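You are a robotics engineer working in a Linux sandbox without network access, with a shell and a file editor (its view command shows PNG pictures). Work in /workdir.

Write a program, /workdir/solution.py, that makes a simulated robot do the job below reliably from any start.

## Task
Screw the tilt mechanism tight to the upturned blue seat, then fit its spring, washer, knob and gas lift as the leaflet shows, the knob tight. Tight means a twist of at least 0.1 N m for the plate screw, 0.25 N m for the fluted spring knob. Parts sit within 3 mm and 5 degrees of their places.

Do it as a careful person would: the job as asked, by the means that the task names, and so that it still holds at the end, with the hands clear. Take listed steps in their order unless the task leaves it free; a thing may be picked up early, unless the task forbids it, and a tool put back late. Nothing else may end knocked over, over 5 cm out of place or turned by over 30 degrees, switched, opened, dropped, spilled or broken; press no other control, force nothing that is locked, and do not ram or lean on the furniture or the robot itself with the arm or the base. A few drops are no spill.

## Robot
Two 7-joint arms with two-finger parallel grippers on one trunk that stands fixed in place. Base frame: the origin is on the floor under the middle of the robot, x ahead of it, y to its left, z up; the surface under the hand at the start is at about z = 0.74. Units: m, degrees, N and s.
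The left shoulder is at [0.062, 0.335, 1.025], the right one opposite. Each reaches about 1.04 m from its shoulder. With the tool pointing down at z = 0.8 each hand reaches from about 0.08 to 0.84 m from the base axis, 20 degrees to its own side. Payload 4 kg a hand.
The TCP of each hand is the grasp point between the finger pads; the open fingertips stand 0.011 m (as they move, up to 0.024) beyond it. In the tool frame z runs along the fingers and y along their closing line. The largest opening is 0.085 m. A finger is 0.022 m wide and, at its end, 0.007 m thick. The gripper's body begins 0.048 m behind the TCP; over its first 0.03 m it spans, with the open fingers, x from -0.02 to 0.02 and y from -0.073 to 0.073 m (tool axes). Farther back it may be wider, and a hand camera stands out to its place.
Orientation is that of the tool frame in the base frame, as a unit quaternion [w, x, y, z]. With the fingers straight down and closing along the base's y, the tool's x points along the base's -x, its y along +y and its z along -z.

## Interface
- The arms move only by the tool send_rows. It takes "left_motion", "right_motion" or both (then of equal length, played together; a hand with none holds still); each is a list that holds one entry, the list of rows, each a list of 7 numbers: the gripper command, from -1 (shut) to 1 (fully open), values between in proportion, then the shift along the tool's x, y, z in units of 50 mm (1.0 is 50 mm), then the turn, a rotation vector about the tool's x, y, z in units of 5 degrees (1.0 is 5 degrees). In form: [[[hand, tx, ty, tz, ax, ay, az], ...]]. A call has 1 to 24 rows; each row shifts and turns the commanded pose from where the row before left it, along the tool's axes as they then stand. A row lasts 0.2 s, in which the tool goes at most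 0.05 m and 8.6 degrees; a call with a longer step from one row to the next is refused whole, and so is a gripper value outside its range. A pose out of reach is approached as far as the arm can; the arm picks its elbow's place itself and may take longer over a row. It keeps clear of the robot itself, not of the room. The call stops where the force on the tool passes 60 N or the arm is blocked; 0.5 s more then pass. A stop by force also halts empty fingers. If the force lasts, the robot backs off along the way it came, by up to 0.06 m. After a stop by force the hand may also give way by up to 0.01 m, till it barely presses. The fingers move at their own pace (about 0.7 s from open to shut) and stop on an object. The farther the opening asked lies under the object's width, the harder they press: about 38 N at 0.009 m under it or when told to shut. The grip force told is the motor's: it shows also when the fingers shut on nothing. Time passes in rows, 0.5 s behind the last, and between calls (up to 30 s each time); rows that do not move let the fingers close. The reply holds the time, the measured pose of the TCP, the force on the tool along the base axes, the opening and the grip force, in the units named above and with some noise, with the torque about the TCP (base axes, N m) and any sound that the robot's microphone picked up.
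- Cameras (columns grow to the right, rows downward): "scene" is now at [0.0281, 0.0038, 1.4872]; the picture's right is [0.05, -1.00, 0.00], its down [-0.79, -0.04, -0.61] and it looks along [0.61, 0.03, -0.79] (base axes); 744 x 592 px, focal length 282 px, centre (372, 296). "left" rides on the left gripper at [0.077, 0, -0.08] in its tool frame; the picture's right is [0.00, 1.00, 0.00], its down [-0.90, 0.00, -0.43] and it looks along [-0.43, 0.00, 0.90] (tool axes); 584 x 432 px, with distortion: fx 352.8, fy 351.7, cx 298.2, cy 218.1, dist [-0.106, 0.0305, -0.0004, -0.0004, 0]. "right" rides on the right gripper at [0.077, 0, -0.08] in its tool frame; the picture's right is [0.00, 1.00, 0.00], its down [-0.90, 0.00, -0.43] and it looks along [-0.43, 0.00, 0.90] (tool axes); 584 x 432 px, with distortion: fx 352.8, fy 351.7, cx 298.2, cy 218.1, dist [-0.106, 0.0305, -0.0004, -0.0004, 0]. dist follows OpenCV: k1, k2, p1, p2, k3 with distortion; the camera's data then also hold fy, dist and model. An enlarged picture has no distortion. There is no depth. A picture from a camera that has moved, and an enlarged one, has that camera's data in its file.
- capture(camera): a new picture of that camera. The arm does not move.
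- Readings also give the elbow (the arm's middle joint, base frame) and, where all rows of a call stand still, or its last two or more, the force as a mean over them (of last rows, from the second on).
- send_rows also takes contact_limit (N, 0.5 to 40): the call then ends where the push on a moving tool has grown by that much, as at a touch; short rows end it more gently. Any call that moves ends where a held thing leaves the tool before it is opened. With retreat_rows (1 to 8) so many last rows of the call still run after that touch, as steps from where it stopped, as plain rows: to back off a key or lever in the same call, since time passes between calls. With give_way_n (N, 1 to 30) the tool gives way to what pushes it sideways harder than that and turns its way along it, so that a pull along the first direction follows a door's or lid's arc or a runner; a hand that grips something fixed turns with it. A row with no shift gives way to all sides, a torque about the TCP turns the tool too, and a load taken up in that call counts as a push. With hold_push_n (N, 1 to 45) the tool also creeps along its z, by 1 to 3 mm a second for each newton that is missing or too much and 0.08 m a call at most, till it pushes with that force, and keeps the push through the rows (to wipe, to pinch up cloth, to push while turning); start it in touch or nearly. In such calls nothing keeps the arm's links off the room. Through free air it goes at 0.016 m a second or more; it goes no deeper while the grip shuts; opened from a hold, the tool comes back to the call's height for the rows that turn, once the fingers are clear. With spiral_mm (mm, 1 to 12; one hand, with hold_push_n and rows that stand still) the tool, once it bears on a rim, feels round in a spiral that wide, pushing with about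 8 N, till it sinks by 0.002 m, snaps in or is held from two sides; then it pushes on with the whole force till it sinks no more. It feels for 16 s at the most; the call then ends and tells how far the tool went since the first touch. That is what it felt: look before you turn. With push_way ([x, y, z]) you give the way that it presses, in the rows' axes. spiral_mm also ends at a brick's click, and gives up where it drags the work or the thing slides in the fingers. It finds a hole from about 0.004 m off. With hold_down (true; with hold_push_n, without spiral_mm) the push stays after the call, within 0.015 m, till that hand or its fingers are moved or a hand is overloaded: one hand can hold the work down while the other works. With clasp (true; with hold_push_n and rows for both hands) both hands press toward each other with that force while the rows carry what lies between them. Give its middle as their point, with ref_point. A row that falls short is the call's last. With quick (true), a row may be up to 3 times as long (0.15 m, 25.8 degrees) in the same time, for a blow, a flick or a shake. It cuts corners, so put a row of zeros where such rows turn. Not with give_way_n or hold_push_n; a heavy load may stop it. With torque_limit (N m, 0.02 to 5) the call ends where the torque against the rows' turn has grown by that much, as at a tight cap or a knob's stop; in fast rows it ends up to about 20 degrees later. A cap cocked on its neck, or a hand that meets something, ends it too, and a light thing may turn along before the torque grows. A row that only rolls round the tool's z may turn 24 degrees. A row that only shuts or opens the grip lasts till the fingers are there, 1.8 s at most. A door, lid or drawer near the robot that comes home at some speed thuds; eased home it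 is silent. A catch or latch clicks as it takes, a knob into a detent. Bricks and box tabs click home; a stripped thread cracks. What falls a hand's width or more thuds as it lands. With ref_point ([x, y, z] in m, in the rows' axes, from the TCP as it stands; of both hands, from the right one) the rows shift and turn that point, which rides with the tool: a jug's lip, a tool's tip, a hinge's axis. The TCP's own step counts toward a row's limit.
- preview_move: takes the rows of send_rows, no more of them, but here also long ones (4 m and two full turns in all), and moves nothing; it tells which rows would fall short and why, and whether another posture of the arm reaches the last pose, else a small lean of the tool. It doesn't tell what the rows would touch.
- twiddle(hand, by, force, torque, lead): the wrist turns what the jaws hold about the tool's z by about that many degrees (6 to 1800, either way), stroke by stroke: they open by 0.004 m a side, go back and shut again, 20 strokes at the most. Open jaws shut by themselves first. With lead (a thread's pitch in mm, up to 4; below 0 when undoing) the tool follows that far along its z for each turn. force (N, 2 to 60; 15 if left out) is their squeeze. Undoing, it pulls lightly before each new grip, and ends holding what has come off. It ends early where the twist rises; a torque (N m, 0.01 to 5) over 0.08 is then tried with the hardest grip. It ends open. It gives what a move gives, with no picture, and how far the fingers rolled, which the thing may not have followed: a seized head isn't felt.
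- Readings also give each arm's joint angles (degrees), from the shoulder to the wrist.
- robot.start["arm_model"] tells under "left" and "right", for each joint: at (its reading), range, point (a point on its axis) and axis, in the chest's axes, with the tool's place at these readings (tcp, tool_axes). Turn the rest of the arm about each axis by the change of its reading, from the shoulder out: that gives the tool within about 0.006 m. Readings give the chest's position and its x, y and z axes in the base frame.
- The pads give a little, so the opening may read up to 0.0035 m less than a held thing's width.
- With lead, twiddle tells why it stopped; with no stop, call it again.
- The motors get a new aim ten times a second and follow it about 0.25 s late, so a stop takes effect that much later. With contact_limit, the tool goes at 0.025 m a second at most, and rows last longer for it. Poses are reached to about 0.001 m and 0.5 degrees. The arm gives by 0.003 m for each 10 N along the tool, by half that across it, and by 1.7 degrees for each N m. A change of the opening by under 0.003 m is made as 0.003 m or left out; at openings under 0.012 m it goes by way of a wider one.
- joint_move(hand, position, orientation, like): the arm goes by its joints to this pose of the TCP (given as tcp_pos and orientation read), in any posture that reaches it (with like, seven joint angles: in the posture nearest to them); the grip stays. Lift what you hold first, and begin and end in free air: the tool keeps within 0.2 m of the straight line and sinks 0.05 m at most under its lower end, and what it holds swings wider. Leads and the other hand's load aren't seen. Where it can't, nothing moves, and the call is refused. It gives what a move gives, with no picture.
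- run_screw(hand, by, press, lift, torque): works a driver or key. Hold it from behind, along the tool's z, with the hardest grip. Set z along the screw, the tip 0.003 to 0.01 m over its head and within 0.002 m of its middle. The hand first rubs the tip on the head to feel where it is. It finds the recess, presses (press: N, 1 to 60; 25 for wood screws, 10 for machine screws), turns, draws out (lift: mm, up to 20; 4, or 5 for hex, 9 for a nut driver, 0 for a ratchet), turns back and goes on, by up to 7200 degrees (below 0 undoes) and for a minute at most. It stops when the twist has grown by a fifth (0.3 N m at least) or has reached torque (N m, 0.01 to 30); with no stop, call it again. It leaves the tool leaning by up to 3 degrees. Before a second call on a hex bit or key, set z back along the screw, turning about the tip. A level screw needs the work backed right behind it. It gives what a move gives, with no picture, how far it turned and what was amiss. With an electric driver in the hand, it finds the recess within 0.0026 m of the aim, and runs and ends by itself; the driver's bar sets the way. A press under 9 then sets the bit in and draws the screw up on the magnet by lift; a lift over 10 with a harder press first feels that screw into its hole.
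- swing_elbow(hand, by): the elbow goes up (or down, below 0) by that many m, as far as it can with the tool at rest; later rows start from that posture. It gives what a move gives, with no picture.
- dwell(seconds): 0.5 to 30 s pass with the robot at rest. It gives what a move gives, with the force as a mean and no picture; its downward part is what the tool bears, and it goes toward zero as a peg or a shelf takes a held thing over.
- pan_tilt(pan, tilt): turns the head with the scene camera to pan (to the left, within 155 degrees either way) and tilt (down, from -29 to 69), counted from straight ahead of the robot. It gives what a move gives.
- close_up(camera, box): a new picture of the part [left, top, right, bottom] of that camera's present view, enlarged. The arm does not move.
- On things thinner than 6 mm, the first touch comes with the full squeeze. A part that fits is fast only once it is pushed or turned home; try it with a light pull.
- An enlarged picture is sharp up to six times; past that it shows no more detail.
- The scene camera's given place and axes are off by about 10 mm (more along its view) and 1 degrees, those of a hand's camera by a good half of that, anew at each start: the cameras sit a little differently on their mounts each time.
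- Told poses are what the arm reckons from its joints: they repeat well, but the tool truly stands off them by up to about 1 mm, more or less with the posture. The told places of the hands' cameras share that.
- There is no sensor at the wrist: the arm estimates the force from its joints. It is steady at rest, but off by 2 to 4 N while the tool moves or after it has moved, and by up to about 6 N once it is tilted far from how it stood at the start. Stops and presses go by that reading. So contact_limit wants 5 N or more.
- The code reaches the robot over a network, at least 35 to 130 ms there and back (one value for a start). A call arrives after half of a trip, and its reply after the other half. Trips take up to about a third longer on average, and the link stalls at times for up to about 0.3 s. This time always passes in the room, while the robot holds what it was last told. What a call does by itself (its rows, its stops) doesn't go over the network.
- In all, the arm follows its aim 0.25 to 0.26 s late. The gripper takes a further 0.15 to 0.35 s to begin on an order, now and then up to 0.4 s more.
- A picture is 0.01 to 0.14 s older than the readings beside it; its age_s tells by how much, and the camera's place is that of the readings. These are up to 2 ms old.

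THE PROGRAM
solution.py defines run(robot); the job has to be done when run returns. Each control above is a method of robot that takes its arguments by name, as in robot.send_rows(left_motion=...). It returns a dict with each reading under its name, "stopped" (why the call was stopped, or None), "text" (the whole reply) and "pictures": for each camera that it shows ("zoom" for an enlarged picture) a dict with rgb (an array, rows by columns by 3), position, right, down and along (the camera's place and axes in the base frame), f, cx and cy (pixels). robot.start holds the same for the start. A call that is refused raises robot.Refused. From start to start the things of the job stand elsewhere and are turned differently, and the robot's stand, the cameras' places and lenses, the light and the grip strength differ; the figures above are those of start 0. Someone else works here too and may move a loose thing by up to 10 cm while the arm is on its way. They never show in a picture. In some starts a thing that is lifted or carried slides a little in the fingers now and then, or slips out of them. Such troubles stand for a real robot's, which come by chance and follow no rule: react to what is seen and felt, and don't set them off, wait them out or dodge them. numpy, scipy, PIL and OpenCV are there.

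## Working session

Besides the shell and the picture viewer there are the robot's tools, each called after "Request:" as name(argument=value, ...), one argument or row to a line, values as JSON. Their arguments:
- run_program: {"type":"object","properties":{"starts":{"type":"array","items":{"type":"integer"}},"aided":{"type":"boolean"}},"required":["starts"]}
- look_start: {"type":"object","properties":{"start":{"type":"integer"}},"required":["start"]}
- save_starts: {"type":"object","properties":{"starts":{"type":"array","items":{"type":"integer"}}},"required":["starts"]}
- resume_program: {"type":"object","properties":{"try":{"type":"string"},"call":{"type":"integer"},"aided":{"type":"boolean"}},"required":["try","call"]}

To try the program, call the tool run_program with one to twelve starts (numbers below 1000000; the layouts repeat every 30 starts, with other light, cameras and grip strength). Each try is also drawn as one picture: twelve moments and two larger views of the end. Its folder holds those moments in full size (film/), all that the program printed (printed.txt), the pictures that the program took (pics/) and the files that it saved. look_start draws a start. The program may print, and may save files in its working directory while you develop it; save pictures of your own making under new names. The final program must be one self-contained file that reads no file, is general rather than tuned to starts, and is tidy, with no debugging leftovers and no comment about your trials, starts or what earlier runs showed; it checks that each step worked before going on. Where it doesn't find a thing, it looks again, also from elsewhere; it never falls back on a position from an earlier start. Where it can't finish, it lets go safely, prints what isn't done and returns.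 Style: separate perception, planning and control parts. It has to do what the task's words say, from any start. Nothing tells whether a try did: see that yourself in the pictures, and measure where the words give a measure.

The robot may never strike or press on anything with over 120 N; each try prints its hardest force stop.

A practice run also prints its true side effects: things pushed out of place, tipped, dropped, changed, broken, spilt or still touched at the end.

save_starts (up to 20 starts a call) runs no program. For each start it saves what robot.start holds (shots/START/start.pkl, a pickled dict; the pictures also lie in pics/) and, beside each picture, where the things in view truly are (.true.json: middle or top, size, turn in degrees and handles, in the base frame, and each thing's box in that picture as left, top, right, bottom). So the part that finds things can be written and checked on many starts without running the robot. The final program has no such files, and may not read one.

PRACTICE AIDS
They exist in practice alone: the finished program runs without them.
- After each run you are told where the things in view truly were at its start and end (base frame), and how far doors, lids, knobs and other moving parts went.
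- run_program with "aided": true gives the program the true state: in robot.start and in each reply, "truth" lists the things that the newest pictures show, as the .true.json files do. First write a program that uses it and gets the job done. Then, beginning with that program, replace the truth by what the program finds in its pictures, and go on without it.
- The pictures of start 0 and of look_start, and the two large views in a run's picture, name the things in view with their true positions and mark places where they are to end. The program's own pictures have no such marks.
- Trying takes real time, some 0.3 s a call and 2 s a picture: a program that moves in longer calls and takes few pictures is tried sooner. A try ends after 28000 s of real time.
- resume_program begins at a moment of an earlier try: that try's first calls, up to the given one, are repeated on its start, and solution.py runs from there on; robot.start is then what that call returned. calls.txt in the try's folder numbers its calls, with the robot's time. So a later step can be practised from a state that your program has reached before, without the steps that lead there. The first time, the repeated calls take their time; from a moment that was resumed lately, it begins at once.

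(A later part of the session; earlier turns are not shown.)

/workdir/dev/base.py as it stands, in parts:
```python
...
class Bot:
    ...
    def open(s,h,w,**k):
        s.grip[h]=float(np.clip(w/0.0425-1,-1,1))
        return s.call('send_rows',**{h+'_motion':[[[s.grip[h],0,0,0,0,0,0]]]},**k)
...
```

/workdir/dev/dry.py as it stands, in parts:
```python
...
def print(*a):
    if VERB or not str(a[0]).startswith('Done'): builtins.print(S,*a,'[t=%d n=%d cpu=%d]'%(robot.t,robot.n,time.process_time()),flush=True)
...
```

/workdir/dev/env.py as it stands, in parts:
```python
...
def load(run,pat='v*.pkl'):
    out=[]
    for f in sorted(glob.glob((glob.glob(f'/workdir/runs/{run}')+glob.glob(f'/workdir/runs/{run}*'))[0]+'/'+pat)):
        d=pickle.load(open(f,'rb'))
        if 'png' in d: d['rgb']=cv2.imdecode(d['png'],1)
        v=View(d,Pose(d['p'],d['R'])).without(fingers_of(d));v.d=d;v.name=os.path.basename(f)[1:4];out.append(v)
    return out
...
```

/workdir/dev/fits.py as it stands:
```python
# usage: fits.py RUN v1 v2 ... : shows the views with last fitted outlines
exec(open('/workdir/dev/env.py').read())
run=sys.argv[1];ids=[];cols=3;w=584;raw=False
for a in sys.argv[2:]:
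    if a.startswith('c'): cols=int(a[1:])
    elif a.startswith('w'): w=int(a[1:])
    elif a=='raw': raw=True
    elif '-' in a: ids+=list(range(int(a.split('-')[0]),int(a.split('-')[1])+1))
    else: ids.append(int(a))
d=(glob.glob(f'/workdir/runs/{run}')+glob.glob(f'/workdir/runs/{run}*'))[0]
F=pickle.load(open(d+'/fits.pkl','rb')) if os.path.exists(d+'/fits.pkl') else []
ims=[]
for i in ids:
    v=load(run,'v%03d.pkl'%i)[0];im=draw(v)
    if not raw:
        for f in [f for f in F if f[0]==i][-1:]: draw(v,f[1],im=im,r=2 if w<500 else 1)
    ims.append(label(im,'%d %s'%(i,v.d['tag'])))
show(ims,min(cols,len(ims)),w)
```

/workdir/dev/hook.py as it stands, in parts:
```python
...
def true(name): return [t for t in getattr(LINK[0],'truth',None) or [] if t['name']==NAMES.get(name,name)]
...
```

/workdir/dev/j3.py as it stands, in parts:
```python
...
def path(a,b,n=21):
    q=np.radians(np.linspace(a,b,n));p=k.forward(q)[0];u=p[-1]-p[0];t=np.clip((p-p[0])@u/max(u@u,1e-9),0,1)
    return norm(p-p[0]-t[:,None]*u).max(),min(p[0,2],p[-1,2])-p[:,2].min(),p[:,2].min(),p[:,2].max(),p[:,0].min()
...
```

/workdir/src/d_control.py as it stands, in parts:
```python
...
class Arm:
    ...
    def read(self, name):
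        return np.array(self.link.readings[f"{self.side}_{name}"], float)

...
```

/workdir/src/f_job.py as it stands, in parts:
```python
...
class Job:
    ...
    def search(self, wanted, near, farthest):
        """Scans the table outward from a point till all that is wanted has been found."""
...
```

```bash
cd /workdir && for s in 63 64 69; do echo "=== $s"; sed -n '/Done: putting/,$p' runs/053_start$s/out.txt | grep -v "joint_move\|refused\|^Traceback\|^  File\|^    \|^$" | cut -c1-150 | head -48; done
```

```text
=== 63
123 ## Done: putting the mechanism on the seat. t=160
133 level electric driver v18-19 [758.0 -248.1 746.0] 0.1 q 0.70 err [2.0 -0.1 -43.0] tilt 0/0
138  near take_standing v20-20 [-1.3 -0.0 -0.2] q 0.68
145  took electric driver op [48.5] off [0.2 -0.6 -0.5] F [-3.4  1.9  0.7]
147  held electric driver v21-21 foot [0.4 0.8 -0.4] turn 0.5 q 0.65 err [0.8 -0.2 -43.4] tilt 0/0
147  slid electric driver v21-21 foot [1.4 0.8 -1.6] turn 0.5 q 0.66
148  bit v21-22 [0.4 -0.0 -0.5] q 0.87 tip err [1.8 -0.2 -0.9] axis err 0.5
154   lower to [760.0] foot [758.0 -248.5 760.0] F [-1.6  0.6 -0.2]
154   insert True taps 1  -7.0 foot-mouth [0.1 -0.4 -50.0]
156 == swung 9 0
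157  held electric driver v23-23 foot [0.3 -0.1 0.1] turn 0.2 q 0.68 err [-7.3 -0.6 -41.4] tilt 9/10
157  slid electric driver v23-23 foot [1.7 -0.2 -2.3] turn 0.1 q 0.67
158  bit v23-24 [0.7 -0.0 -0.6] q 0.92 tip err [2.6 0.5 0.3] axis err 1.3
158   now tip err [2.6 0.5 0.3] axis err 1.3 slid False
162  held electric driver v25-25 foot [-1.2 -0.1 0.3] turn 0.5 q 0.65 err [-1.4 0.4 -43.0] tilt 0/1
162  slid electric driver v25-25 foot [0.6 -0.1 -2.0] turn 1.4 q 0.66
163  bit v25-26 [0.8 0.0 -0.0] q 0.86 tip err [1.9 0.6 0.0] axis err 1.2
194   lower to [743.0] foot [759.6 -247.8 742.2] F [-1.1  1.9  0.9]
194   insert True taps 8  0.4 0.4 0.4 0.8 0.8 0.8 0.6 -8.1 foot-mouth [1.6 0.3 -67.8]
206 level electric driver v27-28 [759.5 -248.6 746.0] 0.0 q 0.51 err [-1.5 -0.6 -36.0] tilt 0/7
212 level electric driver v29-30 [761.3 -248.5 746.0] 0.1 q 0.51 err [0.3 -0.5 -36.0] tilt 0/7
218 level electric driver v31-32 [761.3 -248.5 746.0] -0.4 q 0.50 err [0.3 -0.5 -36.0] tilt 0/7
218   back [{'name': 'electric cross screwdriver', 'centre': [0.761, -0.248, 0.892], 'size': [0.042, 0.042, 0.134], 'yaw': -90.0, 'tilt': 7, 'foot_top
224 level electric driver v33-34 [762.4 -248.4 746.0] 0.2 q 0.49 err [1.4 -0.4 -36.0] tilt 0/7
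230 level electric driver v35-36 [763.0 -248.2 746.0] 0.2 q 0.49 err [2.0 -0.2 -36.0] tilt 0/7
237 level electric driver v37-38 [761.7 -248.3 746.0] -0.0 q 0.49 err [0.7 -0.3 -36.0] tilt 0/7
242  near take_standing v39-39 [0.4 -0.2 0.4] q 0.55
249 ## Mishap: the electric driver was missed. t=331
258 level electric driver v40-41 [762.6 -248.3 746.0] -0.1 q 0.48 err [2.6 -0.3 -36.0] tilt 0/7
265 level electric driver v42-43 [762.5 -248.3 746.0] 0.2 q 0.48 err [2.5 -0.3 -36.0] tilt 0/7
271 level electric driver v44-45 [763.4 -247.9 746.0] 0.1 q 0.48 err [3.4 0.1 -36.0] tilt 0/7
278 level electric driver v46-47 [761.9 -248.0 746.0] 0.1 q 0.48 err [1.9 -0.0 -36.0] tilt 0/7
284  near take_standing v48-48 [0.2 -0.3 -0.0] q 0.56
289 ## Mishap: the electric driver was missed. t=365
298 level electric driver v49-50 [762.3 -247.9 746.0] -0.1 q 0.48 err [2.3 0.1 -36.0] tilt 0/7
304 level electric driver v51-52 [760.8 -248.0 746.0] -0.1 q 0.48 err [0.8 0.0 -36.0] tilt 0/7
311 level electric driver v53-54 [761.8 -248.2 746.0] 0.1 q 0.49 err [1.8 -0.2 -36.0] tilt 0/7
317  near take_standing v55-55 [0.5 -0.0 0.2] q 0.56
323  took electric driver op [45.6] off [-0.2 -0.3 1.3] F [-5.1 -0.9  4.1]
325  held electric driver v56-56 foot [9.0 -1.9 -4.2] turn 4.2 q 0.43 err [-1.0 -0.3 -40.9] tilt 4/5
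325  slid electric driver v56-56 foot [14.2 -1.4 -3.2] turn 4.2 q 0.64
326  bit v56-57 [1.8 -0.0 -2.8] q 0.85 tip err [1.8 -0.7 0.6] axis err 0.4
329   lower to [743.0] foot [778.0 -249.1 745.2] F [-3.3  2.6 -2.2]
331 ## Mishap: the electric driver has slid in the fingers. t=416
339 level electric driver v58-59 [763.2 -248.9 746.0] 0.3 q 0.51 err [1.2 0.1 -36.0] tilt 0/5
346 level electric driver v60-61 [761.9 -248.9 746.0] -0.0 q 0.51 err [-0.1 0.1 -36.0] tilt 0/5
353 level electric driver v62-63 [762.8 -248.9 746.0] 0.1 q 0.50 err [0.8 0.1 -36.0] tilt 0/5
358  near take_standing v64-64 [0.5 0.2 0.7] q 0.55
=== 64
472 ## Done: putting the mechanism on the seat. t=601
483 level electric driver v37-38 [757.1 -177.1 746.0] 0.8 q 0.69 err [1.1 0.9 -43.0] tilt 0/0
492  near take_standing v39-39 [-1.0 -0.5 -0.2] q 0.70
499  took electric driver op [46.4] off [0.1 0.3 -0.9] F [ 0.4  0.9 -0.7]
501  held electric driver v40-40 foot [1.7 -0.2 -0.1] turn 0.8 q 0.72 err [-0.6 -0.2 -43.0] tilt 0/0
501  slid electric driver v40-40 foot [2.9 -0.2 -1.7] turn 0.5 q 0.72
502  bit v40-41 [0.0 0.0 0.0] q 0.88 tip err [1.0 0.2 -0.0] axis err 0.5
506   lower to [760.0] foot [756.9 -176.8 758.9] F [ 0.2  3.2 -4.7]
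506   insert True taps 1  -6.7 foot-mouth [-0.2 0.2 -51.1]
508 == swung 9 0
509  held electric driver v42-42 foot [0.9 -0.6 -0.1] turn 0.5 q 0.73 err [-8.5 -0.4 -41.7] tilt 9/9
509  slid electric driver v42-42 foot [1.9 -0.5 -1.9] turn 0.8 q 0.75
510  bit v42-43 [0.4 0.0 -0.1] q 0.95 tip err [0.6 -0.4 0.5] axis err 0.8
510   now tip err [0.6 -0.4 0.5] axis err 0.8 slid False
514  held electric driver v44-44 foot [-0.8 -0.1 -0.1] turn 0.3 q 0.72 err [-1.5 -0.4 -42.6] tilt 0/1
514  slid electric driver v44-44 foot [0.4 -0.1 -1.7] turn 1.5 q 0.74
515  bit v44-45 [0.8 0.0 0.5] q 0.82 tip err [1.6 0.2 0.9] axis err 1.2
546   lower to [743.0] foot [758.8 -175.7 744.5] F [ 2.5  1.4 -3.1]
546   insert True taps 9  0.7 0.9 0.9 1.2 0.8 1.0 0.5 -7.0 -65.5 foot-mouth [1.7 1.4 -65.5]
548    send_rows None ['heard: click']
559 level electric driver v46-47 [743.7 -232.0 746.0] 6.0 q 0.27 err [94.7 -60.0 53.0] tilt 0/117
566 level electric driver v48-49 [759.8 -256.0 746.0] 1.2 q 0.26 err [110.8 -84.0 53.0] tilt 0/117
573 level electric driver v50-51 [746.4 -254.0 746.0] -9.7 q 0.26 err [97.4 -82.0 53.0] tilt 0/117
579 level electric driver v52-53 [754.4 -255.9 746.0] 2.4 q 0.26 err [105.4 -83.9 53.0] tilt 0/117
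579 ## Mishap: the electric driver was not found. t=761
586 level electric driver v54-55 [758.4 -255.1 746.0] 4.8 q 0.24 err [109.4 -83.1 53.0] tilt 0/117
593 level electric driver v56-57 [753.7 -255.1 746.0] -7.2 q 0.25 err [104.7 -83.1 53.0] tilt 0/117
600 level electric driver v58-59 [762.7 -255.5 746.0] 1.9 q 0.27 err [113.7 -83.5 53.0] tilt 0/117
606 level electric driver v60-61 [755.4 -255.8 746.0] 2.4 q 0.25 err [106.4 -83.8 53.0] tilt 0/117
622 lying electric driver v64-66 [635.8 -169.6 795.4] from [-1.8 0.5 -25.9] way 166/168 q 0.63 err [38.7 -10.3 19.7] tilt 117/117 tip err [1.8 -0.6 -0
622 plan right electric driver [687.7 -182.3 822.7] final cost 4.5 -55 62 w [42.0]
628  near pick v67-67 [0.4 0.3 1.0] q 0.67
635 ## Mishap: the electric driver was missed. t=813
655 lying electric driver v70-72 [635.8 -169.6 794.6] from [-1.9 3.9 -25.1] way 166/168 q 0.63 err [39.0 -10.2 18.4] tilt 117/117 tip err [2.6 -0.4 -2
655 plan right electric driver [688.0 -182.2 821.4] rest cost 1.2 -7 20 w [42.0]
661  near pick v73-73 [1.2 0.6 1.2] q 0.57
668 ## Mishap: the electric driver was missed. t=851
670 TEST FAILED the electric driver was missed
670 ## Mishap: <<run_path>.Kind object at 0x7f5821d73b50>. t=854
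670 Traceback (most recent call last):
KeyError: <<run_path>.Kind object at 0x7f5821d73b50>
670 ## Mishap: <<run_path>.Kind object at 0x7f5821d73b50>. t=854
670 Traceback (most recent call last):
KeyError: <<run_path>.Kind object at 0x7f5821d73b50>
670 ## Mishap: <<run_path>.Kind object at 0x7f5821d73b50>. t=854
670 Traceback (most recent call last):
KeyError: <<run_path>.Kind object at 0x7f5821d73b50>
670 ## Mishap: <<run_path>.Kind object at 0x7f5821d73b50>. t=854
=== 69
267 ## Done: putting the mechanism on the seat. t=340
276 level electric driver v26-27 [803.4 -133.3 746.0] -0.5 q 0.68 err [0.4 -1.3 -43.0] tilt 0/0
282  near take_standing v28-28 [1.5 0.6 0.0] q 0.70
289  took electric driver op [46.8] off [0.8 0.4 0.0] F [-0.4  1.9  1.7]
291  held electric driver v29-29 foot [1.2 -1.5 -0.1] turn 0.8 q 0.61 err [0.1 -2.0 -43.1] tilt 1/0
291  slid electric driver v29-29 foot [2.5 -1.5 -1.7] turn 0.9 q 0.63
292  bit v29-30 [-0.8 0.0 1.0] q 0.86 tip err [0.4 -1.5 0.9] axis err 0.3
298   lower to [760.0] foot [802.4 -132.6 759.5] F [-0.9  1.7 -2.7]
298   insert True taps 1  -6.8 foot-mouth [-0.9 0.7 -50.5]
300 == swung 9 0
301  held electric driver v31-31 foot [0.6 -0.0 -0.4] turn 0.4 q 0.61 err [-7.8 -0.9 -41.3] tilt 9/9
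301  slid electric driver v31-31 foot [0.5 -0.1 -0.4] turn 0.5 q 0.61
302  bit v31-32 [-0.0 0.0 0.0] q 0.93 tip err [0.4 -1.0 1.0] axis err 0.4
302   now tip err [0.4 -1.0 1.0] axis err 0.4 slid False
307  held electric driver v33-33 foot [-0.2 -0.1 -0.1] turn 0.1 q 0.59 err [-1.4 -1.7 -41.7] tilt 0/1
307  slid electric driver v33-33 foot [1.1 -0.2 -1.8] turn 1.2 q 0.60
308  bit v33-34 [0.8 -0.0 -0.0] q 0.84 tip err [0.4 -2.1 0.3] axis err 0.9
342   lower to [743.0] foot [804.7 -131.1 742.5] F [3.7 1.8 1. ]
342   insert True taps 9  0.9 1.1 0.9 1.0 0.7 0.8 0.5 -5.1 -5.8 foot-mouth [1.4 2.2 -67.5]
344    send_rows None ['heard: click']
354 level electric driver v35-36 [760.4 -131.3 746.0] 10.2 q 0.28 err [67.4 -23.3 56.0] tilt 0/120
360 level electric driver v37-38 [759.9 -136.3 746.0] -6.4 q 0.28 err [66.9 -28.3 56.0] tilt 0/120
366 level electric driver v39-40 [650.7 -215.0 746.0] 15.9 q 0.23 err [-42.3 -107.0 56.0] tilt 0/120
373 level electric driver v41-42 [737.8 -96.5 746.0] 5.7 q 0.31 err [44.8 11.5 56.0] tilt 0/120
373 ## Mishap: the electric driver was not found. t=485
379 level electric driver v43-44 [714.6 -101.0 746.0] 12.2 q 0.31 err [21.6 7.0 56.0] tilt 0/120
385 level electric driver v45-46 [791.6 -178.9 746.0] 10.7 q 0.25 err [98.6 -70.9 56.0] tilt 0/120
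391 level electric driver v47-48 [652.8 -212.8 746.0] 12.6 q 0.23 err [-40.2 -104.8 56.0] tilt 0/120
397 level electric driver v49-50 [737.9 -97.9 746.0] 3.7 q 0.32 err [44.9 10.1 56.0] tilt 0/120
413 lying electric driver v53-55 [688.6 -110.3 796.2] from [-5.7 1.0 -26.7] way -180/0 q 0.60 err [47.4 -2.1 26.5] tilt 120/120 tip err [10.4 -1.7 4.9
413 plan right electric driver [740.4 -110.1 826.5] rest cost 1.0 -30 0 w [42.0]
419  near pick v56-56 [-3.2 0.4 -1.0] q 0.58
425  took electric driver op [42.0] off [0.0 0.4 -0.1] F [ 0.3 -1.1 -0.3]
438   set down, lowerings 1
454 lying electric driver v59-61 [604.2 -346.1 760.8] from [6.7 6.7 0.2] way 179/0 q 0.72 err [44.2 -2.5 0.2] tilt 90/90 tip err [1.1 -2.1 0.8] axis e
454 plan right electric driver [664.2 -347.5 761.2] final cost 2.9 -45 45 w [42.0]
462  near pick v62-62 [0.3 0.6 -1.2] q 0.63
468  took electric driver op [42.0] off [0.8 0.2 0.2] F [0.3 0.  4.8]
485  held electric driver v63-63 foot [0.2 0.1 -0.0] turn 0.1 q 0.57 err [0.9 -0.6 -42.4] tilt 0/1
485  slid electric driver v63-63 foot [-1.4 0.6 3.9] turn 0.4 q 0.56
486  bit v63-64 [1.2 0.4 0.0] q 0.82 tip err [1.5 -1.0 -0.4] axis err 0.3
511   lower to [743.0] foot [805.4 -133.0 747.1] F [ 3.   0.  -0.3]
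511   insert True taps 7  0.1 -0.0 -0.0 -0.1 -0.1 -6.1 -62.9 foot-mouth [2.1 0.3 -62.9]
523    send_rows None ['heard: thud, thud']
524 level electric driver v65-66 [782.2 -95.1 746.0] 12.0 q 0.24 err [83.2 108.9 79.0] tilt 0/90
531 level electric driver v67-68 [742.7 -87.7 746.0] 5.2 q 0.30 err [20.7 111.3 88.0] tilt 0/87
538 level electric driver v69-70 [685.8 -106.0 746.0] 16.9 q 0.30 err [-36.2 93.0 88.0] tilt 0/87
544 level electric driver v71-72 [866.8 -68.3 746.0] 7.6 q 0.18 err [144.8 130.7 88.0] tilt 0/87
```

```bash
cd /workdir && python3 - <<'EOF'
import glob,re,numpy as np
for name in('electric driver','gas lift'):
  n=0
  for f in sorted(glob.glob('runs/0[234]*/out.txt')):
    P=[(m[1],np.array(m[2].split(),float),float(m[3])) for m in re.finditer(r'(\d+) level '+name+r' v\S+ \[([^\]]*)\] \S+ q ([\d.]+)',open(f).read())]
    P=[p for p in P if p[2]>.55];n+=len(P)>1
    if len(P)>1 and np.ptp([p[1] for p in P],axis=0).max()>7: print(name,f,[(p[0],p[1][:2].round().tolist()) for p in P])
  print(name,n)
EOF
python3 - <<'EOF'
import json,glob
for f in sorted(glob.glob('/workdir/shots/*/pics/000_scene.true.json'))[:6]:
    J=json.load(open(f));J=J if isinstance(J,list) else J['things']
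    print([ (t['name'],t['centre'],t['size'],t['yaw']) for t in J if t['name'] in('tool block','cross screwdriver') or 'shaft' in t['name'] and 'size' in t])
EOF
sed -n '/^def find_near/,/^def find_flat/p' src/b4_find.py; grep -n "def find_hole" -A16 src/b4_find.py; grep -n "def find_socket" -A8 src/b4_find.py; grep -n "def rim_edges\|def face_rings\|def ring\|def hole_edges\|def socket_edges\|def rack_edges" -A9 src/b*.py | head -70
```

```text
electric driver 59
gas lift runs/033_start20/out.txt [('37', [753.0, 244.0]), ('1076', [754.0, 244.0]), ('1112', [754.0, 243.0]), ('1149', [747.0, 242.0]), ('1211', [651.0, 124.0]), ('1237', [650.0, 125.0])]
gas lift runs/034_start5/out.txt [('37', [745.0, 385.0]), ('1658', [753.0, 385.0])]
gas lift runs/046_start12/out.txt [('37', [747.0, 386.0]), ('428', [747.0, 386.0]), ('539', [756.0, 388.0])]
gas lift 46
[('cross screwdriver', [0.756, -0.41, 0.841], [0.032, 0.028, 0.19], -92.0)]
[('cross screwdriver', [0.757, -0.405, 0.841], [0.032, 0.028, 0.19], -90.0)]
[('cross screwdriver', [0.761, -0.266, 0.841], [0.032, 0.028, 0.19], -89.0), ('tool block', [0.76, -0.222, 0.775], [0.19, 0.07, 0.07], -89.0)]
[]
[('cross screwdriver', [0.755, -0.269, 0.841], [0.032, 0.028, 0.19], -92.0)]
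[('cross screwdriver', [0.757, -0.267, 0.841], [0.032, 0.028, 0.19], -88.0), ('tool block', [0.756, -0.224, 0.775], [0.19, 0.07, 0.07], -88.0)]
def find_near(views, outline, pose, half, cell):
    """The pose, shifted by up to half (mm along the base's axes) onto the edges, and its evidence."""
    if not views:
        return pose, 0.0
    pose = try_shifts(views, outline, pose, box_offsets(np.array(half) * MM, cell * MM), cell * MM)
    pose = fit_pose(views, outline, pose, np.r_[np.minimum(half, 1.5), 0, 0, 0],
                    cell * np.array([1.6, 1, 0.6]), Pose(pose.p))
    return pose, evidence(views, outline, pose, 0.3 * cell * MM)[0]


def find_hole(views, mechanism, hole, empty=True):
    """The plate's pose near one of its holes; the height comes from the weave of the seat."""
    points = grid(mechanism(hole), 0.045, 0.045, 0.7 * MM).reshape(-1, 3)
    points = points[distance(moved(MECHANISM.shape, mechanism), points) > 0.008]
    for view in views:
        points = points[view.shows(points)]
    rises = np.arange(-30, 31) * 0.1 * MM
    if len(views) == 2 and len(points) > 300:
        a, b = (view.weave(points + rises[:, None, None] * UP) for view in views)
        match = (a * b).sum(1) / (norm(a) * norm(b) + 1e-9)
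        mechanism = mechanism.shifted(rises[match.argmax()] * UP * (match.max() > 0.25))
    if not empty:
        views = [view.without(moved(drum(7.5, 3, 14), Pose(mechanism(hole)))) for view in views]
    return find_near(views, lambda eye: corner_edges(eye, hole, empty), mechanism, [8, 8, 0], 0.8)


def find_weave(bare_views, bare_seat, views, mechanism):
    """The seat's pose under the mechanism, from how its weave lay round the near holes, or None."""
    pitch, reach, bores = 0.2 * MM, 100, []

    def overlap(a, b):
        middle = tuple(slice(n // 2 - reach, n // 2 + reach + 1) for n in a.shape)
        return signal.correlate(b, a, "same", "fft")[middle]

    for bare, view, hole in zip(bare_views, views, HOLES[2:]):
        patch = grid(hole, 0.045, 0.045, pitch)
        old = bare.weave(bare_seat(patch)).astype(float)
        new = view.without(grown(moved(MECHANISM.shape, mechanism), 2 * MM)).weave(mechanism(patch))
        power = overlap(old ** 2, 1.0 * (new != 0)) * overlap(1.0 * (old != 0), new ** 2)
        match = overlap(old, new) / np.sqrt(np.maximum(power, 0.1 * power.max() + 1e-9))
        if match.max() < 0.56:
            return None
        shift = pitch * (np.array(np.unravel_index(match.argmax(), match.shape)) - reach)
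        bores.append(mechanism(hole + level(shift, 0)))
    axes = turn(UP, bearing(bores[0] - bores[1]) - bearing(HOLES[2] - HOLES[3]))
    return Pose(np.mean(bores, 0) - axes @ HOLES[2:].mean(0), axes)


def find_stud(views, mechanism):
    return find_near(views, stud_edges, mechanism, [8, 8, 1.6], 0.8)


def find_socket(views, mechanism):
    return find_near(views, socket_edges, mechanism, [8, 8, 1.6], 0.8)


def settle(views, masks, kind, pose, spread, outline=None, pivot=None):
    """Fits a round thing, first to its silhouette: the pose, its evidence and how much is seen."""
    outline, step = outline or kind.outline, kind.spacing / MM
    for pictures, reaches in ((masks, [1.2, 0.7]), (masks, [0.45]), (views, [0.5, 0.4, 0.27])):
        pose = fit_pose(pictures, outline, pose, spread, step * np.array(reaches),
                        Pose(pose(kind.middle if pivot is None else pivot)))
    fine = evidence(views, outline, pose, 0.12 * kind.spacing)
    coarse = evidence(masks, outline, pose, 0.27 * kind.spacing)
    return pose, (fine[0] + coarse[0]) / 2, (fine[1] + coarse[1]) / 2


def at_tilt(kind, pose, tilt):
    """The pose of a round thing with the same middle and heading at another tilt."""
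    return leaning(kind, pose(kind.middle), turn(UP, bearing(pose.axis)) @ turn(Y, tilt) @ UP)


def sunk(kind, pose, ground):
    """How far the thing reaches under the ground, its outermost millimetres not counted."""
    points = pose(kind.skin)
    under = np.min([ground(points + offset) for offset in circle(1.5 * MM, 0, 4)], 0)
    return (under - points[:, 2]).max()


def credit(views, kind, pose, ground):
    """From 0 to 1, whether a thing stands out of the ground and fills its mask, if any, and no more."""
    if not kind.mask:
        points = pose(kind.skin)
        return ramp(np.mean(points[:, 2] < ground(points) - 4 * MM), 0.3, 0.15)

    def masked(points):
        return np.concatenate([
            sample(view.feature(kind.mask, pose.p), view.project(points))[view.shows(points)]
            for view in views])

    axis = pose(np.linspace(0.08, 0.92, 11)[:, None] * kind.length * UP)
    inside = np.minimum(masked(axis[axis[:, 2] > ground(axis)]) / 0.5, 1)
    outside = masked(pose(kind.middle + np.array(circle(0.8 * kind.width, MM, 12))))
    return (ramp(inside.sum() / max(len(inside), 3 * len(views)), 0.7, 0.95)
            * ramp(outside.sum() / max(len(outside), 1), 0.8, 0.5)
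            * ramp(sunk(kind, pose, ground), 0.016, 0.011))


def distinct(poses, count, degrees):
    chosen = []
    for pose in poses:
        if len(chosen) < count and all(angle(pose.axis, other.axis) > degrees for other in chosen):
            chosen.append(pose)
    return chosen


def find_round(views, kind, middle, ground, holes=()):
    """The best pose of a round thing with its middle near a point, and its evidence.

    Poses that rest plainly on the ground, or in one of the rack's holes, count for more than
    free ones, and those that reach under the ground for less.
    """
    masks = [view.of_feature(kind.mask, middle) for view in views] if kind.mask else views
    poses = [leaning(kind, middle, axis) for axis in axes_at(kind.tilts, 15)]
    cell, play = min(0.8 * kind.spacing, 2 * MM), 2 * kind.spacing / MM
    poses = try_poses(masks, kind.outline, poses, box_offsets([0.008, 0.008, 0.012], cell), cell)
    free = [settle(views, masks, kind, pose, [play] * 3 + [8] * 3) for pose in distinct(poses, 6, 14)]
    free.sort(key=lambda result: -result[2])
    results = [(pose, merit, amount * (1 - 0.3 * ramp(sunk(kind, pose, ground), 2 * MM, 8 * MM)))
               for pose, merit, amount in free]
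    for rest in kind.rests:
        fitted = [pose for pose, _, _ in free if abs(pose.tilt - rest) < 25]
        for pose in fitted[:2] + distinct([pose for pose in poses if abs(pose.tilt - rest) < 5], 2, 25):
            pose = at_tilt(kind, pose, rest)
            pose = pose.shifted((np.median(ground(pose(kind.skin))) - pose(kind.skin)[:, 2].min()) * UP)
            pose = try_shifts(masks, kind.outline, pose, box_offsets([4 * cell, 4 * cell, 0], cell), cell)
            pose, merit, amount = settle(views, masks, kind, pose, [play, play, 0.4, 0, 0, 8])
            results.append((pose, merit, amount * (1.08 if sunk(kind, pose, ground) < 2 * MM else 0.9)))
    for hole in holes:
        if norm((hole - middle)[:2]) < 0.015:
            head, offsets = above(kind, 0.009), box_offsets([3 * MM, 3 * MM, 0], cell)
            pose = try_poses(masks, head, [Pose(hole - 0.009 * UP)], offsets, cell)[0]
            pose, merit, amount = settle(views, masks, kind, pose, [1.5, 1.5, 0.4, 2, 2, 0], head, 0.021 * UP)
            results.append((pose, merit, 1.05 * amount))
    shares = [credit(views, kind, pose, ground) for pose, _, _ in results]
    best = int(np.argmax([share * amount * (1.0 if kind.mask else max(merit, 0))
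                          for share, (_, merit, amount) in zip(shares, results)]))
    return results[best][0], shares[best] * results[best][1]


def find_held(view, kind, pose, pivot):
    """The pose of a held thing that may have slid or swung; its y is the jaws' closing line."""
    cell = min(0.8 * kind.spacing, 1.5 * MM)
    step = np.degrees(2 * cell / kind.length)
    poses = [pose.turned(turn(pose.R[:, 1], a * step) @ turn(pose.R[:, 0], b * step), pose(pivot))
             for a in range(-5, 6) for b in (range(-2, 3) if kind is SCREW else [0])]
    slide = unit(np.cross(pose.R[:, 1], pose(pivot) - view.eye))
    offsets = np.arange(-6, 7)[:, None] * cell * slide
    others = distinct(try_poses([view], kind.outline, poses, offsets, cell), 4, 0.9 * step)
    doubts = [0.0] + [0.06 + 0.004 * angle(other.axis, pose.axis) for other in others]
    results = []
    for fitted, doubt in zip([pose, *others], doubts):
        for reaches in ([1.5, 1.0], [0.6, 0.4]):
            fitted = fit_pose([view], kind.outline, fitted, [0.18, 0.08, 0.18, 0.25, 0.4, 0],
                              cell / MM * np.array(reaches), fitted @ Pose(pivot))
        results.append((fitted, evidence([view], kind.outline, fitted, 0.2 * cell)[0] - doubt))
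    return max(results, key=lambda result: result[1])


def find_sunk(view, kind, pose):
    """The pose of a held thing that may have slid along its own axis, and its evidence."""
    pose = try_shifts([view], kind.outline, pose, np.arange(-36, 21)[:, None] * 0.5 * MM * pose.axis, MM)
    fitted = fit_pose([view], kind.outline, pose, [0.3, 0.15, 0.3, 0.3, 0, 0], [2, 1.5, 0.9, 0.6])
    return pose, evidence([view], kind.outline, fitted, 0.3 * MM)[0]


def find_slid(view, kind, pose, pivot):
    """The pose of a tall thing that may have slid or swung far between the jaws, and its evidence."""
    rough = []
    for degrees in range(-36, 37, 4):
        swung = pose.turned(turn(pose.R[:, 1], degrees), pose(pivot))
        for slide in np.arange(-0.02, kind.length - pivot[2], 0.03):
            slid = try_shifts([view], kind.outline, swung.shifted(-slide * swung.axis),
                              box_offsets([0.004, 0, 0.016], 2 * MM) @ swung.R.T, 2.5 * MM)
            rough.append((evidence([view], kind.outline, slid, 0.8 * MM)[1] * (1 - abs(degrees) / 150), slid))
    results = [find_held(view, kind, slid, slid.inverse()(pose(pivot)))
               for _, slid in sorted(rough, key=lambda result: -result[0])[:3]]
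    return max(results, key=lambda result: result[1] - 0.004 * angle(result[0].axis, pose.axis))


def find_bit(views, pose, pivot):
    """The exact pose of the held driver, from the lower edge of its body and the tip of its bit."""
    pivot, bit = pose(pivot), functools.partial(bit_edges, count=12)
    edge = line([-0.017, -0.013, 0.1143], [-0.017, 0.013, 0.1143], 12)
    for half in (0.009, 0.003):
        pose = try_shifts(views[:1], lambda eye: edge, pose,
                          box_offsets([0, 0, 0.007], 0.5 * MM) @ pose.R.T, 1.2 * MM)
        tip = try_shifts(views, bit, pose, box_offsets([half, 0.003, 0], 0.4 * MM) @ pose.R.T, 0.9 * MM)
        pose = pose.turned(swing(pose.p - pivot, tip.p - pivot), pivot)
    return pose, evidence(views[1:], bit, pose, 0.3 * MM)[0]


def lying(body, way, tilt=90, roll=0):
    """The pose of a tall thing with the middle of its body at a point and its top toward a way."""
    axes = turn(UP, way) @ turn(Y, tilt) @ turn(UP, roll)
    return Pose(body - axes @ BODY, axes)


def find_lying(views, kind, body, way):
    """The pose of a fallen thing that lies about there and either way round, and its evidence."""
    poses = [lying(body, way + ends + aside, tilt, roll) for ends in (0, 180) for aside in range(-15, 16, 5)
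             for tilt in range(60, 121, 6) for roll in kind.rests]
    poses = try_poses(views, kind.outline, poses, box_offsets([0.021, 0.021, 0.036], 3 * MM), 3 * MM)
    results = []
    for pose in distinct(poses, 6, 4):
        for reaches in ([6, 4], [3, 2], [1.5, 1]):
            pose = fit_pose(views, kind.outline, pose, [4, 4, 6, 3, 3, 15], reaches, pose @ Pose(BODY))
        results.append((pose, evidence(views, kind.outline, pose, 0.8 * MM)[0]))
    return max(results, key=lambda result: result[1])
167:def find_hole(views, mechanism, hole, empty=True):
168-    """The plate's pose near one of its holes; the height comes from the weave of the seat."""
169-    points = grid(mechanism(hole), 0.045, 0.045, 0.7 * MM).reshape(-1, 3)
170-    points = points[distance(moved(MECHANISM.shape, mechanism), points) > 0.008]
171-    for view in views:
172-        points = points[view.shows(points)]
173-    rises = np.arange(-30, 31) * 0.1 * MM
174-    if len(views) == 2 and len(points) > 300:
175-        a, b = (view.weave(points + rises[:, None, None] * UP) for view in views)
176-        match = (a * b).sum(1) / (norm(a) * norm(b) + 1e-9)
177-        mechanism = mechanism.shifted(rises[match.argmax()] * UP * (match.max() > 0.25))
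178-    if not empty:
179-        views = [view.without(moved(drum(7.5, 3, 14), Pose(mechanism(hole)))) for view in views]
180-    return find_near(views, lambda eye: corner_edges(eye, hole, empty), mechanism, [8, 8, 0], 0.8)
181-
182-
183-def find_weave(bare_views, bare_seat, views, mechanism):
209:def find_socket(views, mechanism):
210-    return find_near(views, socket_edges, mechanism, [8, 8, 1.6], 0.8)
211-
212-
213-def settle(views, masks, kind, pose, spread, outline=None, pivot=None):
214-    """Fits a round thing, first to its silhouette: the pose, its evidence and how much is seen."""
215-    outline, step = outline or kind.outline, kind.spacing / MM
216-    for pictures, reaches in ((masks, [1.2, 0.7]), (masks, [0.45]), (views, [0.5, 0.4, 0.27])):
217-        pose = fit_pose(pictures, outline, pose, spread, step * np.array(reaches),
src/b1_view.py:148:def ring(centre, radius, count, outward=0, start=0.0, span=360.0):
src/b1_view.py-149-    """A circle about the z axis; outward is 1 where it is lighter outside, -1 inside."""
src/b1_view.py-150-    a = np.radians(start + span * (np.arange(count) + 0.5) / count)
src/b1_view.py-151-    radial = np.column_stack([np.cos(a), np.sin(a), 0 * a])
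src/b1_view.py-152-    return edges(np.asarray(centre) + radius * radial, np.cross(UP, radial), outward * radial)
src/b1_view.py-153-
src/b1_view.py-154-
src/b1_view.py-155-def flanks(centre, radius, low, high, eye, count, top_radius=None):
src/b1_view.py-156-    """The two contour lines of an upright cylinder or cone, as seen from the eye."""
src/b1_view.py-157-    top_radius = radius if top_radius is None else top_radius
--
src/b3_models.py:41:def face_rings(*rings, count=16):
src/b3_models.py-42-    """Details that are circles about the axis, given as (radius, height) in mm."""
src/b3_models.py-43-    return lambda eye: np.vstack([ring(z * MM * UP, radius * MM, count) for radius, z in rings])
src/b3_models.py-44-
src/b3_models.py-45-
src/b3_models.py-46-PLATE_THICKNESS, KNOB_PITCH = 0.003, 0.00125
src/b3_models.py-47-HOLES = np.array([[50, 87.5, 0], [72, -87.5, 0], [-50, 87.5, 0], [-72, -87.5, 0]]) * MM
src/b3_models.py-48-PLATE_HALF = np.array([[61.5, 101.7], [63.5, 72.5], [39.5, 42.2], [39.5, -32.5],
src/b3_models.py-49-                       [84.6, -72.2], [84.6, -101.7]]) * MM
src/b3_models.py-50-RACK_HOLES = np.array(lattice([-75], (-66, -22, 22, 66), [9])) * MM
--
src/b3_models.py:54:def hole_edges(eye, centre=np.zeros(3), count=10):
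src/b3_models.py-55-    """What is seen of a hole in the plate: all of its top and the far half of its foot."""
src/b3_models.py-56-    return np.vstack([ring(centre + 2.7 * MM * UP, 0.004, 2 * count),
src/b3_models.py-57-                      ring(centre + 0.3 * MM * UP, 0.004, count, 0, bearing(eye - centre) + 100, 160)])
src/b3_models.py-58-
src/b3_models.py-59-
src/b3_models.py-60-def all_hole_edges(eye, count=10):
src/b3_models.py-61-    return np.vstack([hole_edges(eye, hole, count) for hole in HOLES])
src/b3_models.py-62-
src/b3_models.py-63-
--
src/b3_models.py:90:def socket_edges(eye):
src/b3_models.py-91-    return np.vstack([ring(SOCKET_TOP, 0.0195, 24), ring(SOCKET_TOP, 0.0165, 24),
src/b3_models.py-92-                      flanks(SOCKET_TOP, 0.0195, 0.034, 0.054, eye, 6)])
src/b3_models.py-93-
src/b3_models.py-94-
src/b3_models.py-95-def head_edges(eye):
src/b3_models.py-96-    """The bright top of an upright screw, seen steeply."""
src/b3_models.py-97-    return ring(0.0228 * UP, 0.0054, 32, -1)
src/b3_models.py-98-
src/b3_models.py-99-
--
src/b3_models.py:112:def rack_edges(eye):
src/b3_models.py-113-    return np.vstack([ring(hole, 3.15 * MM, 6, 1) for hole in RACK_HOLES])
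src/b3_models.py-114-
src/b3_models.py-115-
src/b3_models.py-116-NOTHING = joined()
src/b3_models.py-117-
src/b3_models.py-118-SEAT = Kind(
src/b3_models.py-119-    "seat", block(-174, 174, -192, 192, -55, -0.3, 100), 20,
src/b3_models.py-120-    [(lattice((-120, 0, 120), (-140, -50, 50, 140), [0]), "grey", 1.0),
src/b3_models.py-121-     (lattice([-172], (-100, -50, 0, 50), [-25]), "blue", 0.3),
```

```bash
cd /workdir && awk '$1>=143 && $1<=150 || $1>=246 && $1<=249' runs/053_start63/trace.txt | cut -c1-150; awk '$1>=632 && $1<=635 || $1>=665 && $1<=668' runs/053_start64/trace.txt | cut -c1-150; grep -h "took electric" runs/04[5678]*/out.txt | awk '{print $6}' | tr -d '[]' | sort -n | tr '\n' ' '; python3 dev/fits.py 053_start64 64-73 c5 w380 >/dev/null
```

```text
143 184.8 send_rows r 2  [741.1 -247.6 882.5] F [-1.5, 1.2, 0.6] T [-0.06, -0.33, -0.19] op [70.3] 
144 186.2 send_rows r 4 {'contact_limit': 9} [753.9 -248.5 882.0] F [-2.8, 2.0, 0.1] T [-0.15, -0.38, -0.24] op [70.3] 
145 187.7 send_rows r 1  [753.7 -248.7 882.0] F [-3.4, 1.9, 0.7] T [-0.13, -0.4, -0.22] op [48.5] 
146 189.9 send_rows r 8  [753.6 -249.1 962.0] F [-2.1, 2.3, -1.7] T [-0.16, -0.19, -0.14] op [47.5] 
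149 194.0 send_rows r 3  [754.2 -247.5 949.6] F [-2.5, 2.4, -0.8] T [-0.27, -0.13, -0.18] op [47.5] 
150 195.0 send_rows r 2  [753.9 -248.7 950.0] F [-3.1, 3.0, -2.2] T [-0.25, -0.34, -0.24] op [47.5] 
246 326.7 send_rows r 2  [745.3 -248.1 881.9] F [-4.1, -1.5, 1.2] T [0.17, -0.48, 0.2] op [70.3] 
247 327.8 send_rows r 2  [744.1 -248.0 883.4] F [-3.4, -0.3, 1.2] T [0.07, -0.29, -0.06] op [70.3] 
248 329.2 send_rows r 4 {'contact_limit': 9} [757.7 -248.1 881.8] F [-3.4, 0.8, 1.4] T [-0.14, -0.32, -0.07] op [70.3] 
249 331.1 send_rows r 1  [757.9 -248.4 882.7] F [-3.4, 0.9, 1.3] T [-0.13, -0.39, -0.07] op [53.5] 
632 810.0 send_rows r 2  [655.4 -174.9 830.1] F [-1.1, 2.8, -0.6] T [0.09, 0.21, -0.21] op [72.5] 
633 811.0 send_rows r 2  [655.7 -174.8 831.5] F [-0.9, 1.9, -0.2] T [0.15, 0.24, -0.04] op [72.5] 
634 812.4 send_rows r 4 {'contact_limit': 9} [655.6 -173.4 819.2] F [-0.5, 0.8, -0.4] T [0.34, 0.2, 0.14] op [72.5] 
635 813.8 send_rows r 1  [655.5 -173.9 819.3] F [-0.5, 0.8, -0.3] T [0.42, 0.43, 0.17] op [55.4] 
665 848.1 send_rows r 2  [629.7 -168.2 816.8] F [0.2, 0.2, 1.0] T [0.3, 0.33, 0.22] op [72.5] 
666 849.1 send_rows r 2  [630.8 -168.1 817.9] F [1.4, 0.2, 1.3] T [0.29, 0.53, 0.29] op [72.5] 
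667 850.5 send_rows r 4 {'contact_limit': 9} [630.4 -168.1 809.0] F [0.0, -0.4, 3.8] T [0.06, 0.29, 0.1] op [72.9] 
668 851.7 send_rows r 1  [630.5 -167.3 808.3] F [1.8, 0.3, 5.1] T [0.13, 0.78, 0.22] op [55.4] 
42.0 42.0 42.0 42.3 43.2 43.6 44.1 44.4 44.6 44.9 45.5 45.5 45.6 45.6 46.0 46.0 46.3 46.4 46.7 46.8 46.8 47.2 47.2 47.6 47.6 47.6 48.0 48.0 48.1 49.0 49.2 
```

View /workdir/pics/s.png

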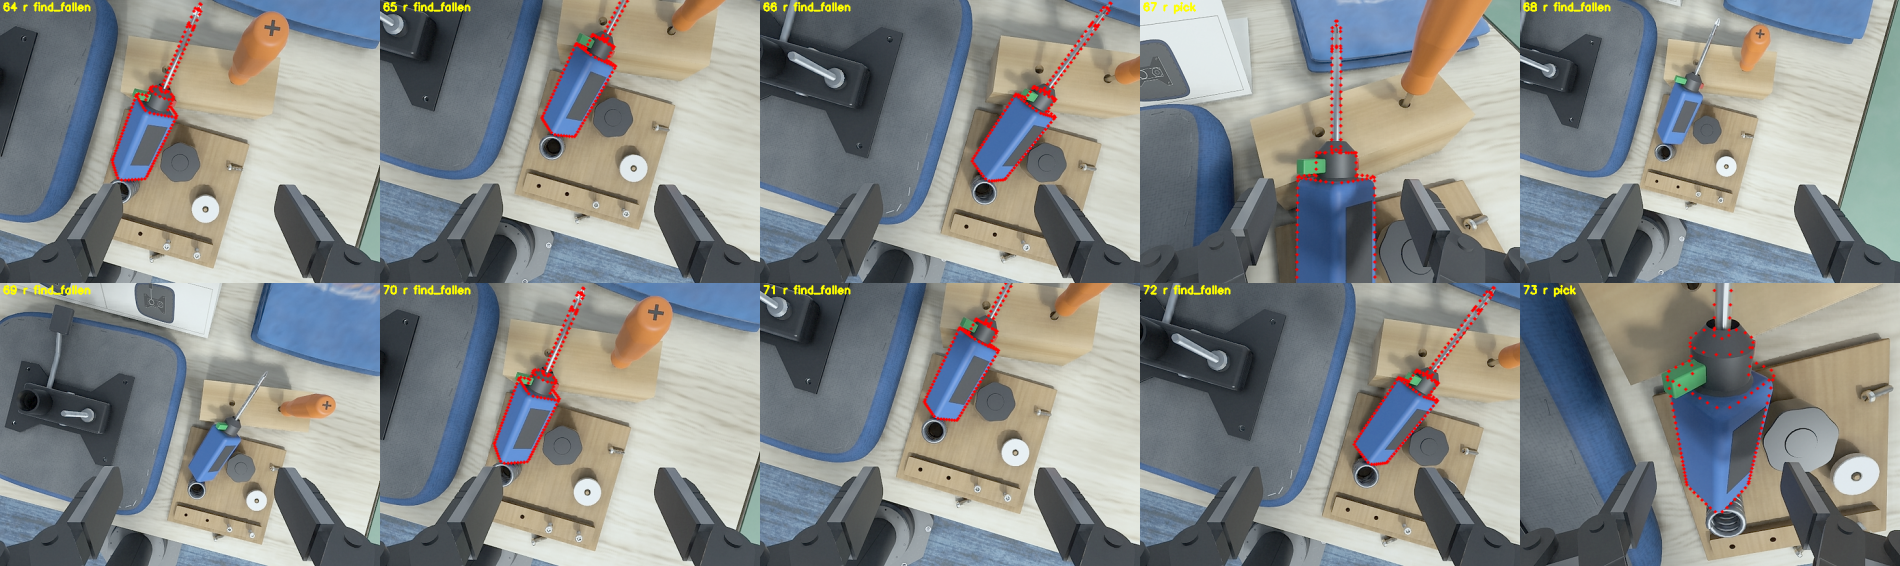

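```bash
cd /workdir && python3 - <<'EOF'
import glob,re,pickle,os
n=0
for d in sorted(glob.glob('runs/0[34]*_start*')):
    f=d+'/out.txt'
    if not os.path.exists(f): continue
    t=open(f).read()
    if 'took electric' not in t and 'took gas' not in t: continue
    n+=1
    ev=[l[:90] for l in t.split('\n') if re.search(r'lying (elec|gas)|(driver|lift) has left|(driver|lift) has (slid|turned)|back into its holder|(driver|lift) was missed',l)]
    if ev:
        bars=[]
        for v in sorted(glob.glob(d+'/v*.pkl'))[::6]:
            T=pickle.load(open(v,'rb')).get('truth') or []
            bars+=[x['now'] for x in T if x['name'].startswith('way bar')]
        print(d,'bar',sorted(set(bars)),'|',t.strip().split('\n')[-1][:70]);print('    ',[re.sub(r' v\d.*','',e)[:60] for e in ev][:5])
print(n)
EOF
grep -h "driver\|lift" runs/049_*/printed.txt | sort | uniq -c; grep -c "" runs/049_*/printed.txt | head -0; grep "left the\|Mishap: the .* arm was stopped" runs/049_*/printed.txt | cut -c1-200
```

```text
runs/033_start0 bar [0.005] | 1320 ## Gave up: the electric driver was not found. Not done: screwing
     ['1023 ## Mishap: the electric driver was missed. t=1242']
runs/046_start1 bar [0.0047, 0.005] | 1116 FAILED the electric driver was not found
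     ['190 lying electric driver', '198 lying electric driver', '241 lying electric driver', '250 lying electric driver', '259 lying electric driver']
runs/046_start12 bar [0.005] | 915 FAILED the fallen gas lift was not found
     ['161 lying electric driver', '170 lying electric driver', '179 lying electric driver', '198 lying electric driver', '206 lying electric driver']
runs/046_start4 bar [-0.005, 0.005] | 878 FAILED the electric driver was not found
     ['164 lying electric driver', '173 lying electric driver', '282 ## Mishap: the electric driver does not go back into its', '386 ## Mishap: the electric driver does not go back into its', '484 lying gas lift']
runs/046_start7 bar [0.005] | 1214 FAILED the fallen electric driver was not found
     ['169 lying electric driver', '213 lying electric driver', '234 lying electric driver', '243 lying electric driver', '363 ## Mishap: the electric driver does not go back into its']
runs/047_start49 bar [0.005] | 2488   joint_move left [-28  15  -7  78  -2  77  22]
     ['2395 ## Mishap: the gas lift has slid in the fingers. t=3084']
runs/047_start50 bar [0.005] | 2638   lower to [740.0] foot [754.9 241.3 787.6] F [-0.6  2.3 -2.1]
     ['2636 ## While drawing back: the gas lift does not go back in']
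60
     11 Done: fitting the gas lift.
      1 Gave up: the gas lift was not found. Not done: fitting the gas lift.
      4 Mishap: the electric driver does not go back into its holder.
      1 Mishap: the gas lift does not go back into its holder.
      1 Mishap: the gas lift has not gone home.
      2 Mishap: the gas lift was not found.
runs/049_start64/printed.txt:Mishap: the left arm was stopped: stopped in row 16 (left hand): the arm was blocked; the commanded pose is now the measured one.
runs/049_start65/printed.txt:Mishap: the left arm was stopped: stopped in row 1 (left hand): the held thing left the tool; the commanded pose is now the measured one.
runs/049_start67/printed.txt:Mishap: the right arm was stopped: stopped in row 2 (right hand): the held thing left the tool; the commanded pose is now the measured one.
runs/049_start67/printed.txt:Mishap: the right arm was stopped: stopped in row 3 (right hand): the held thing left the tool; the commanded pose is now the measured one.
runs/049_start70/printed.txt:Mishap: the left arm was stopped: stopped in row 4 (left hand): the held thing left the tool; the commanded pose is now the measured one.
runs/049_start72/printed.txt:Mishap: the left arm was stopped: stopped in row 4 (left hand): the held thing left the tool; the commanded pose is now the measured one.
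```

```bash
cd /workdir && grep -B6 -A6 "driver was missed" runs/033_start0/out.txt | cut -c1-130; awk '$1>=1020 && $1<=1023' runs/033_start0/trace.txt | cut -c1-140; grep -h "took gas" runs/0[45]*/out.txt | awk '{print $6}' | tr -d '[]' | sort -n | tr '\n' ' '; grep -n "holding" src/*.py | cut -c1-140
```

```text
985   joint_move right
991  near screw_height v141-142 [2.2 2.1 -0.6] q 0.76
991 screw 2 [-12.6]
1001  flat v143-144 [-1.3 -1.2 0.0] 0.48 q 0.87
1012 level electric driver v145-146 [759.0 -324.5 746.0] -2.4 q 0.68 err [1.0 -0.5 -42.5] tilt 0/0
1018  near take_standing v147-147 [0.5 -0.2 0.3] q 0.69
1023 ## Mishap: the electric driver was missed. t=1242
1030   joint_move right
1035 level electric driver v148-149 [761.9 -324.6 746.8] -3.2 q 0.68 err [0.9 0.4 -41.7] tilt 0/1
1041  near take_standing v150-150 [-1.7 -0.6 0.1] q 0.69
1048  took electric driver op [44.4] off [-0.1 -0.7 0.2] F [1.9 0.5 1.4]
1057  near screw_height v151-152 [5.0 -1.6 -8.7] q 0.32
1057 screw 0 None
1020 1238.7 send_rows r 4  [730.1 -323.3 882.7] F [1.9, 0.3, 1.2] T [-0.66, 0.27, 0.09] op [70.3] 
1021 1239.7 send_rows r 2  [743.1 -324.1 882.5] F [2.7, 0.0, 0.8] T [-0.63, 0.41, 0.09] op [70.3] 
1022 1240.8 send_rows r 3 {'contact_limit': 9} [754.7 -324.6 883.2] F [1.3, -0.5, -0.7] T [-0.63, -0.03, 0.22] op [70.3] 
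1023 1242.7 send_rows r 1  [754.6 -324.6 883.3] F [1.1, -0.5, -0.5] T [-0.63, -0.08, 0.19] op [47.3] 
48.0 48.0 49.0 49.1 49.1 49.1 49.1 49.1 49.1 49.1 49.1 49.1 49.1 49.1 49.1 49.1 49.2 49.2 49.2 49.2 49.2 49.2 49.2 49.2 49.2 49.3 49.3 49.3 49.3 49.3 49.3 49.3 49.3 49.3 49.3 49.3 49.5 49.6 src/e_worker.py:25:        return self.holding and self.load.kind in HOLDERS
src/e_worker.py:28:    def holding(self):
src/e_worker.py:39:        if self.load and not self.holding:
src/e_worker.py:218:        if not self.holding:
src/e_worker.py:330:            if tall and not self.holding:
src/e_worker.py:376:        if self.holding:
src/e_worker.py:388:            if self.holding:
src/e_worker.py:390:            if self.holding and not self.tall_load:
src/f_job.py:41:            return norm(point - worker.arm.kinematics.shoulder) + 0.1 * worker.parked + worker.holding
src/f_job.py:427:        if worker.holding:
src/f_job.py:537:        if self.workers["right"].holding:
src/f_job.py:559:            if self.workers["right"].holding:
```

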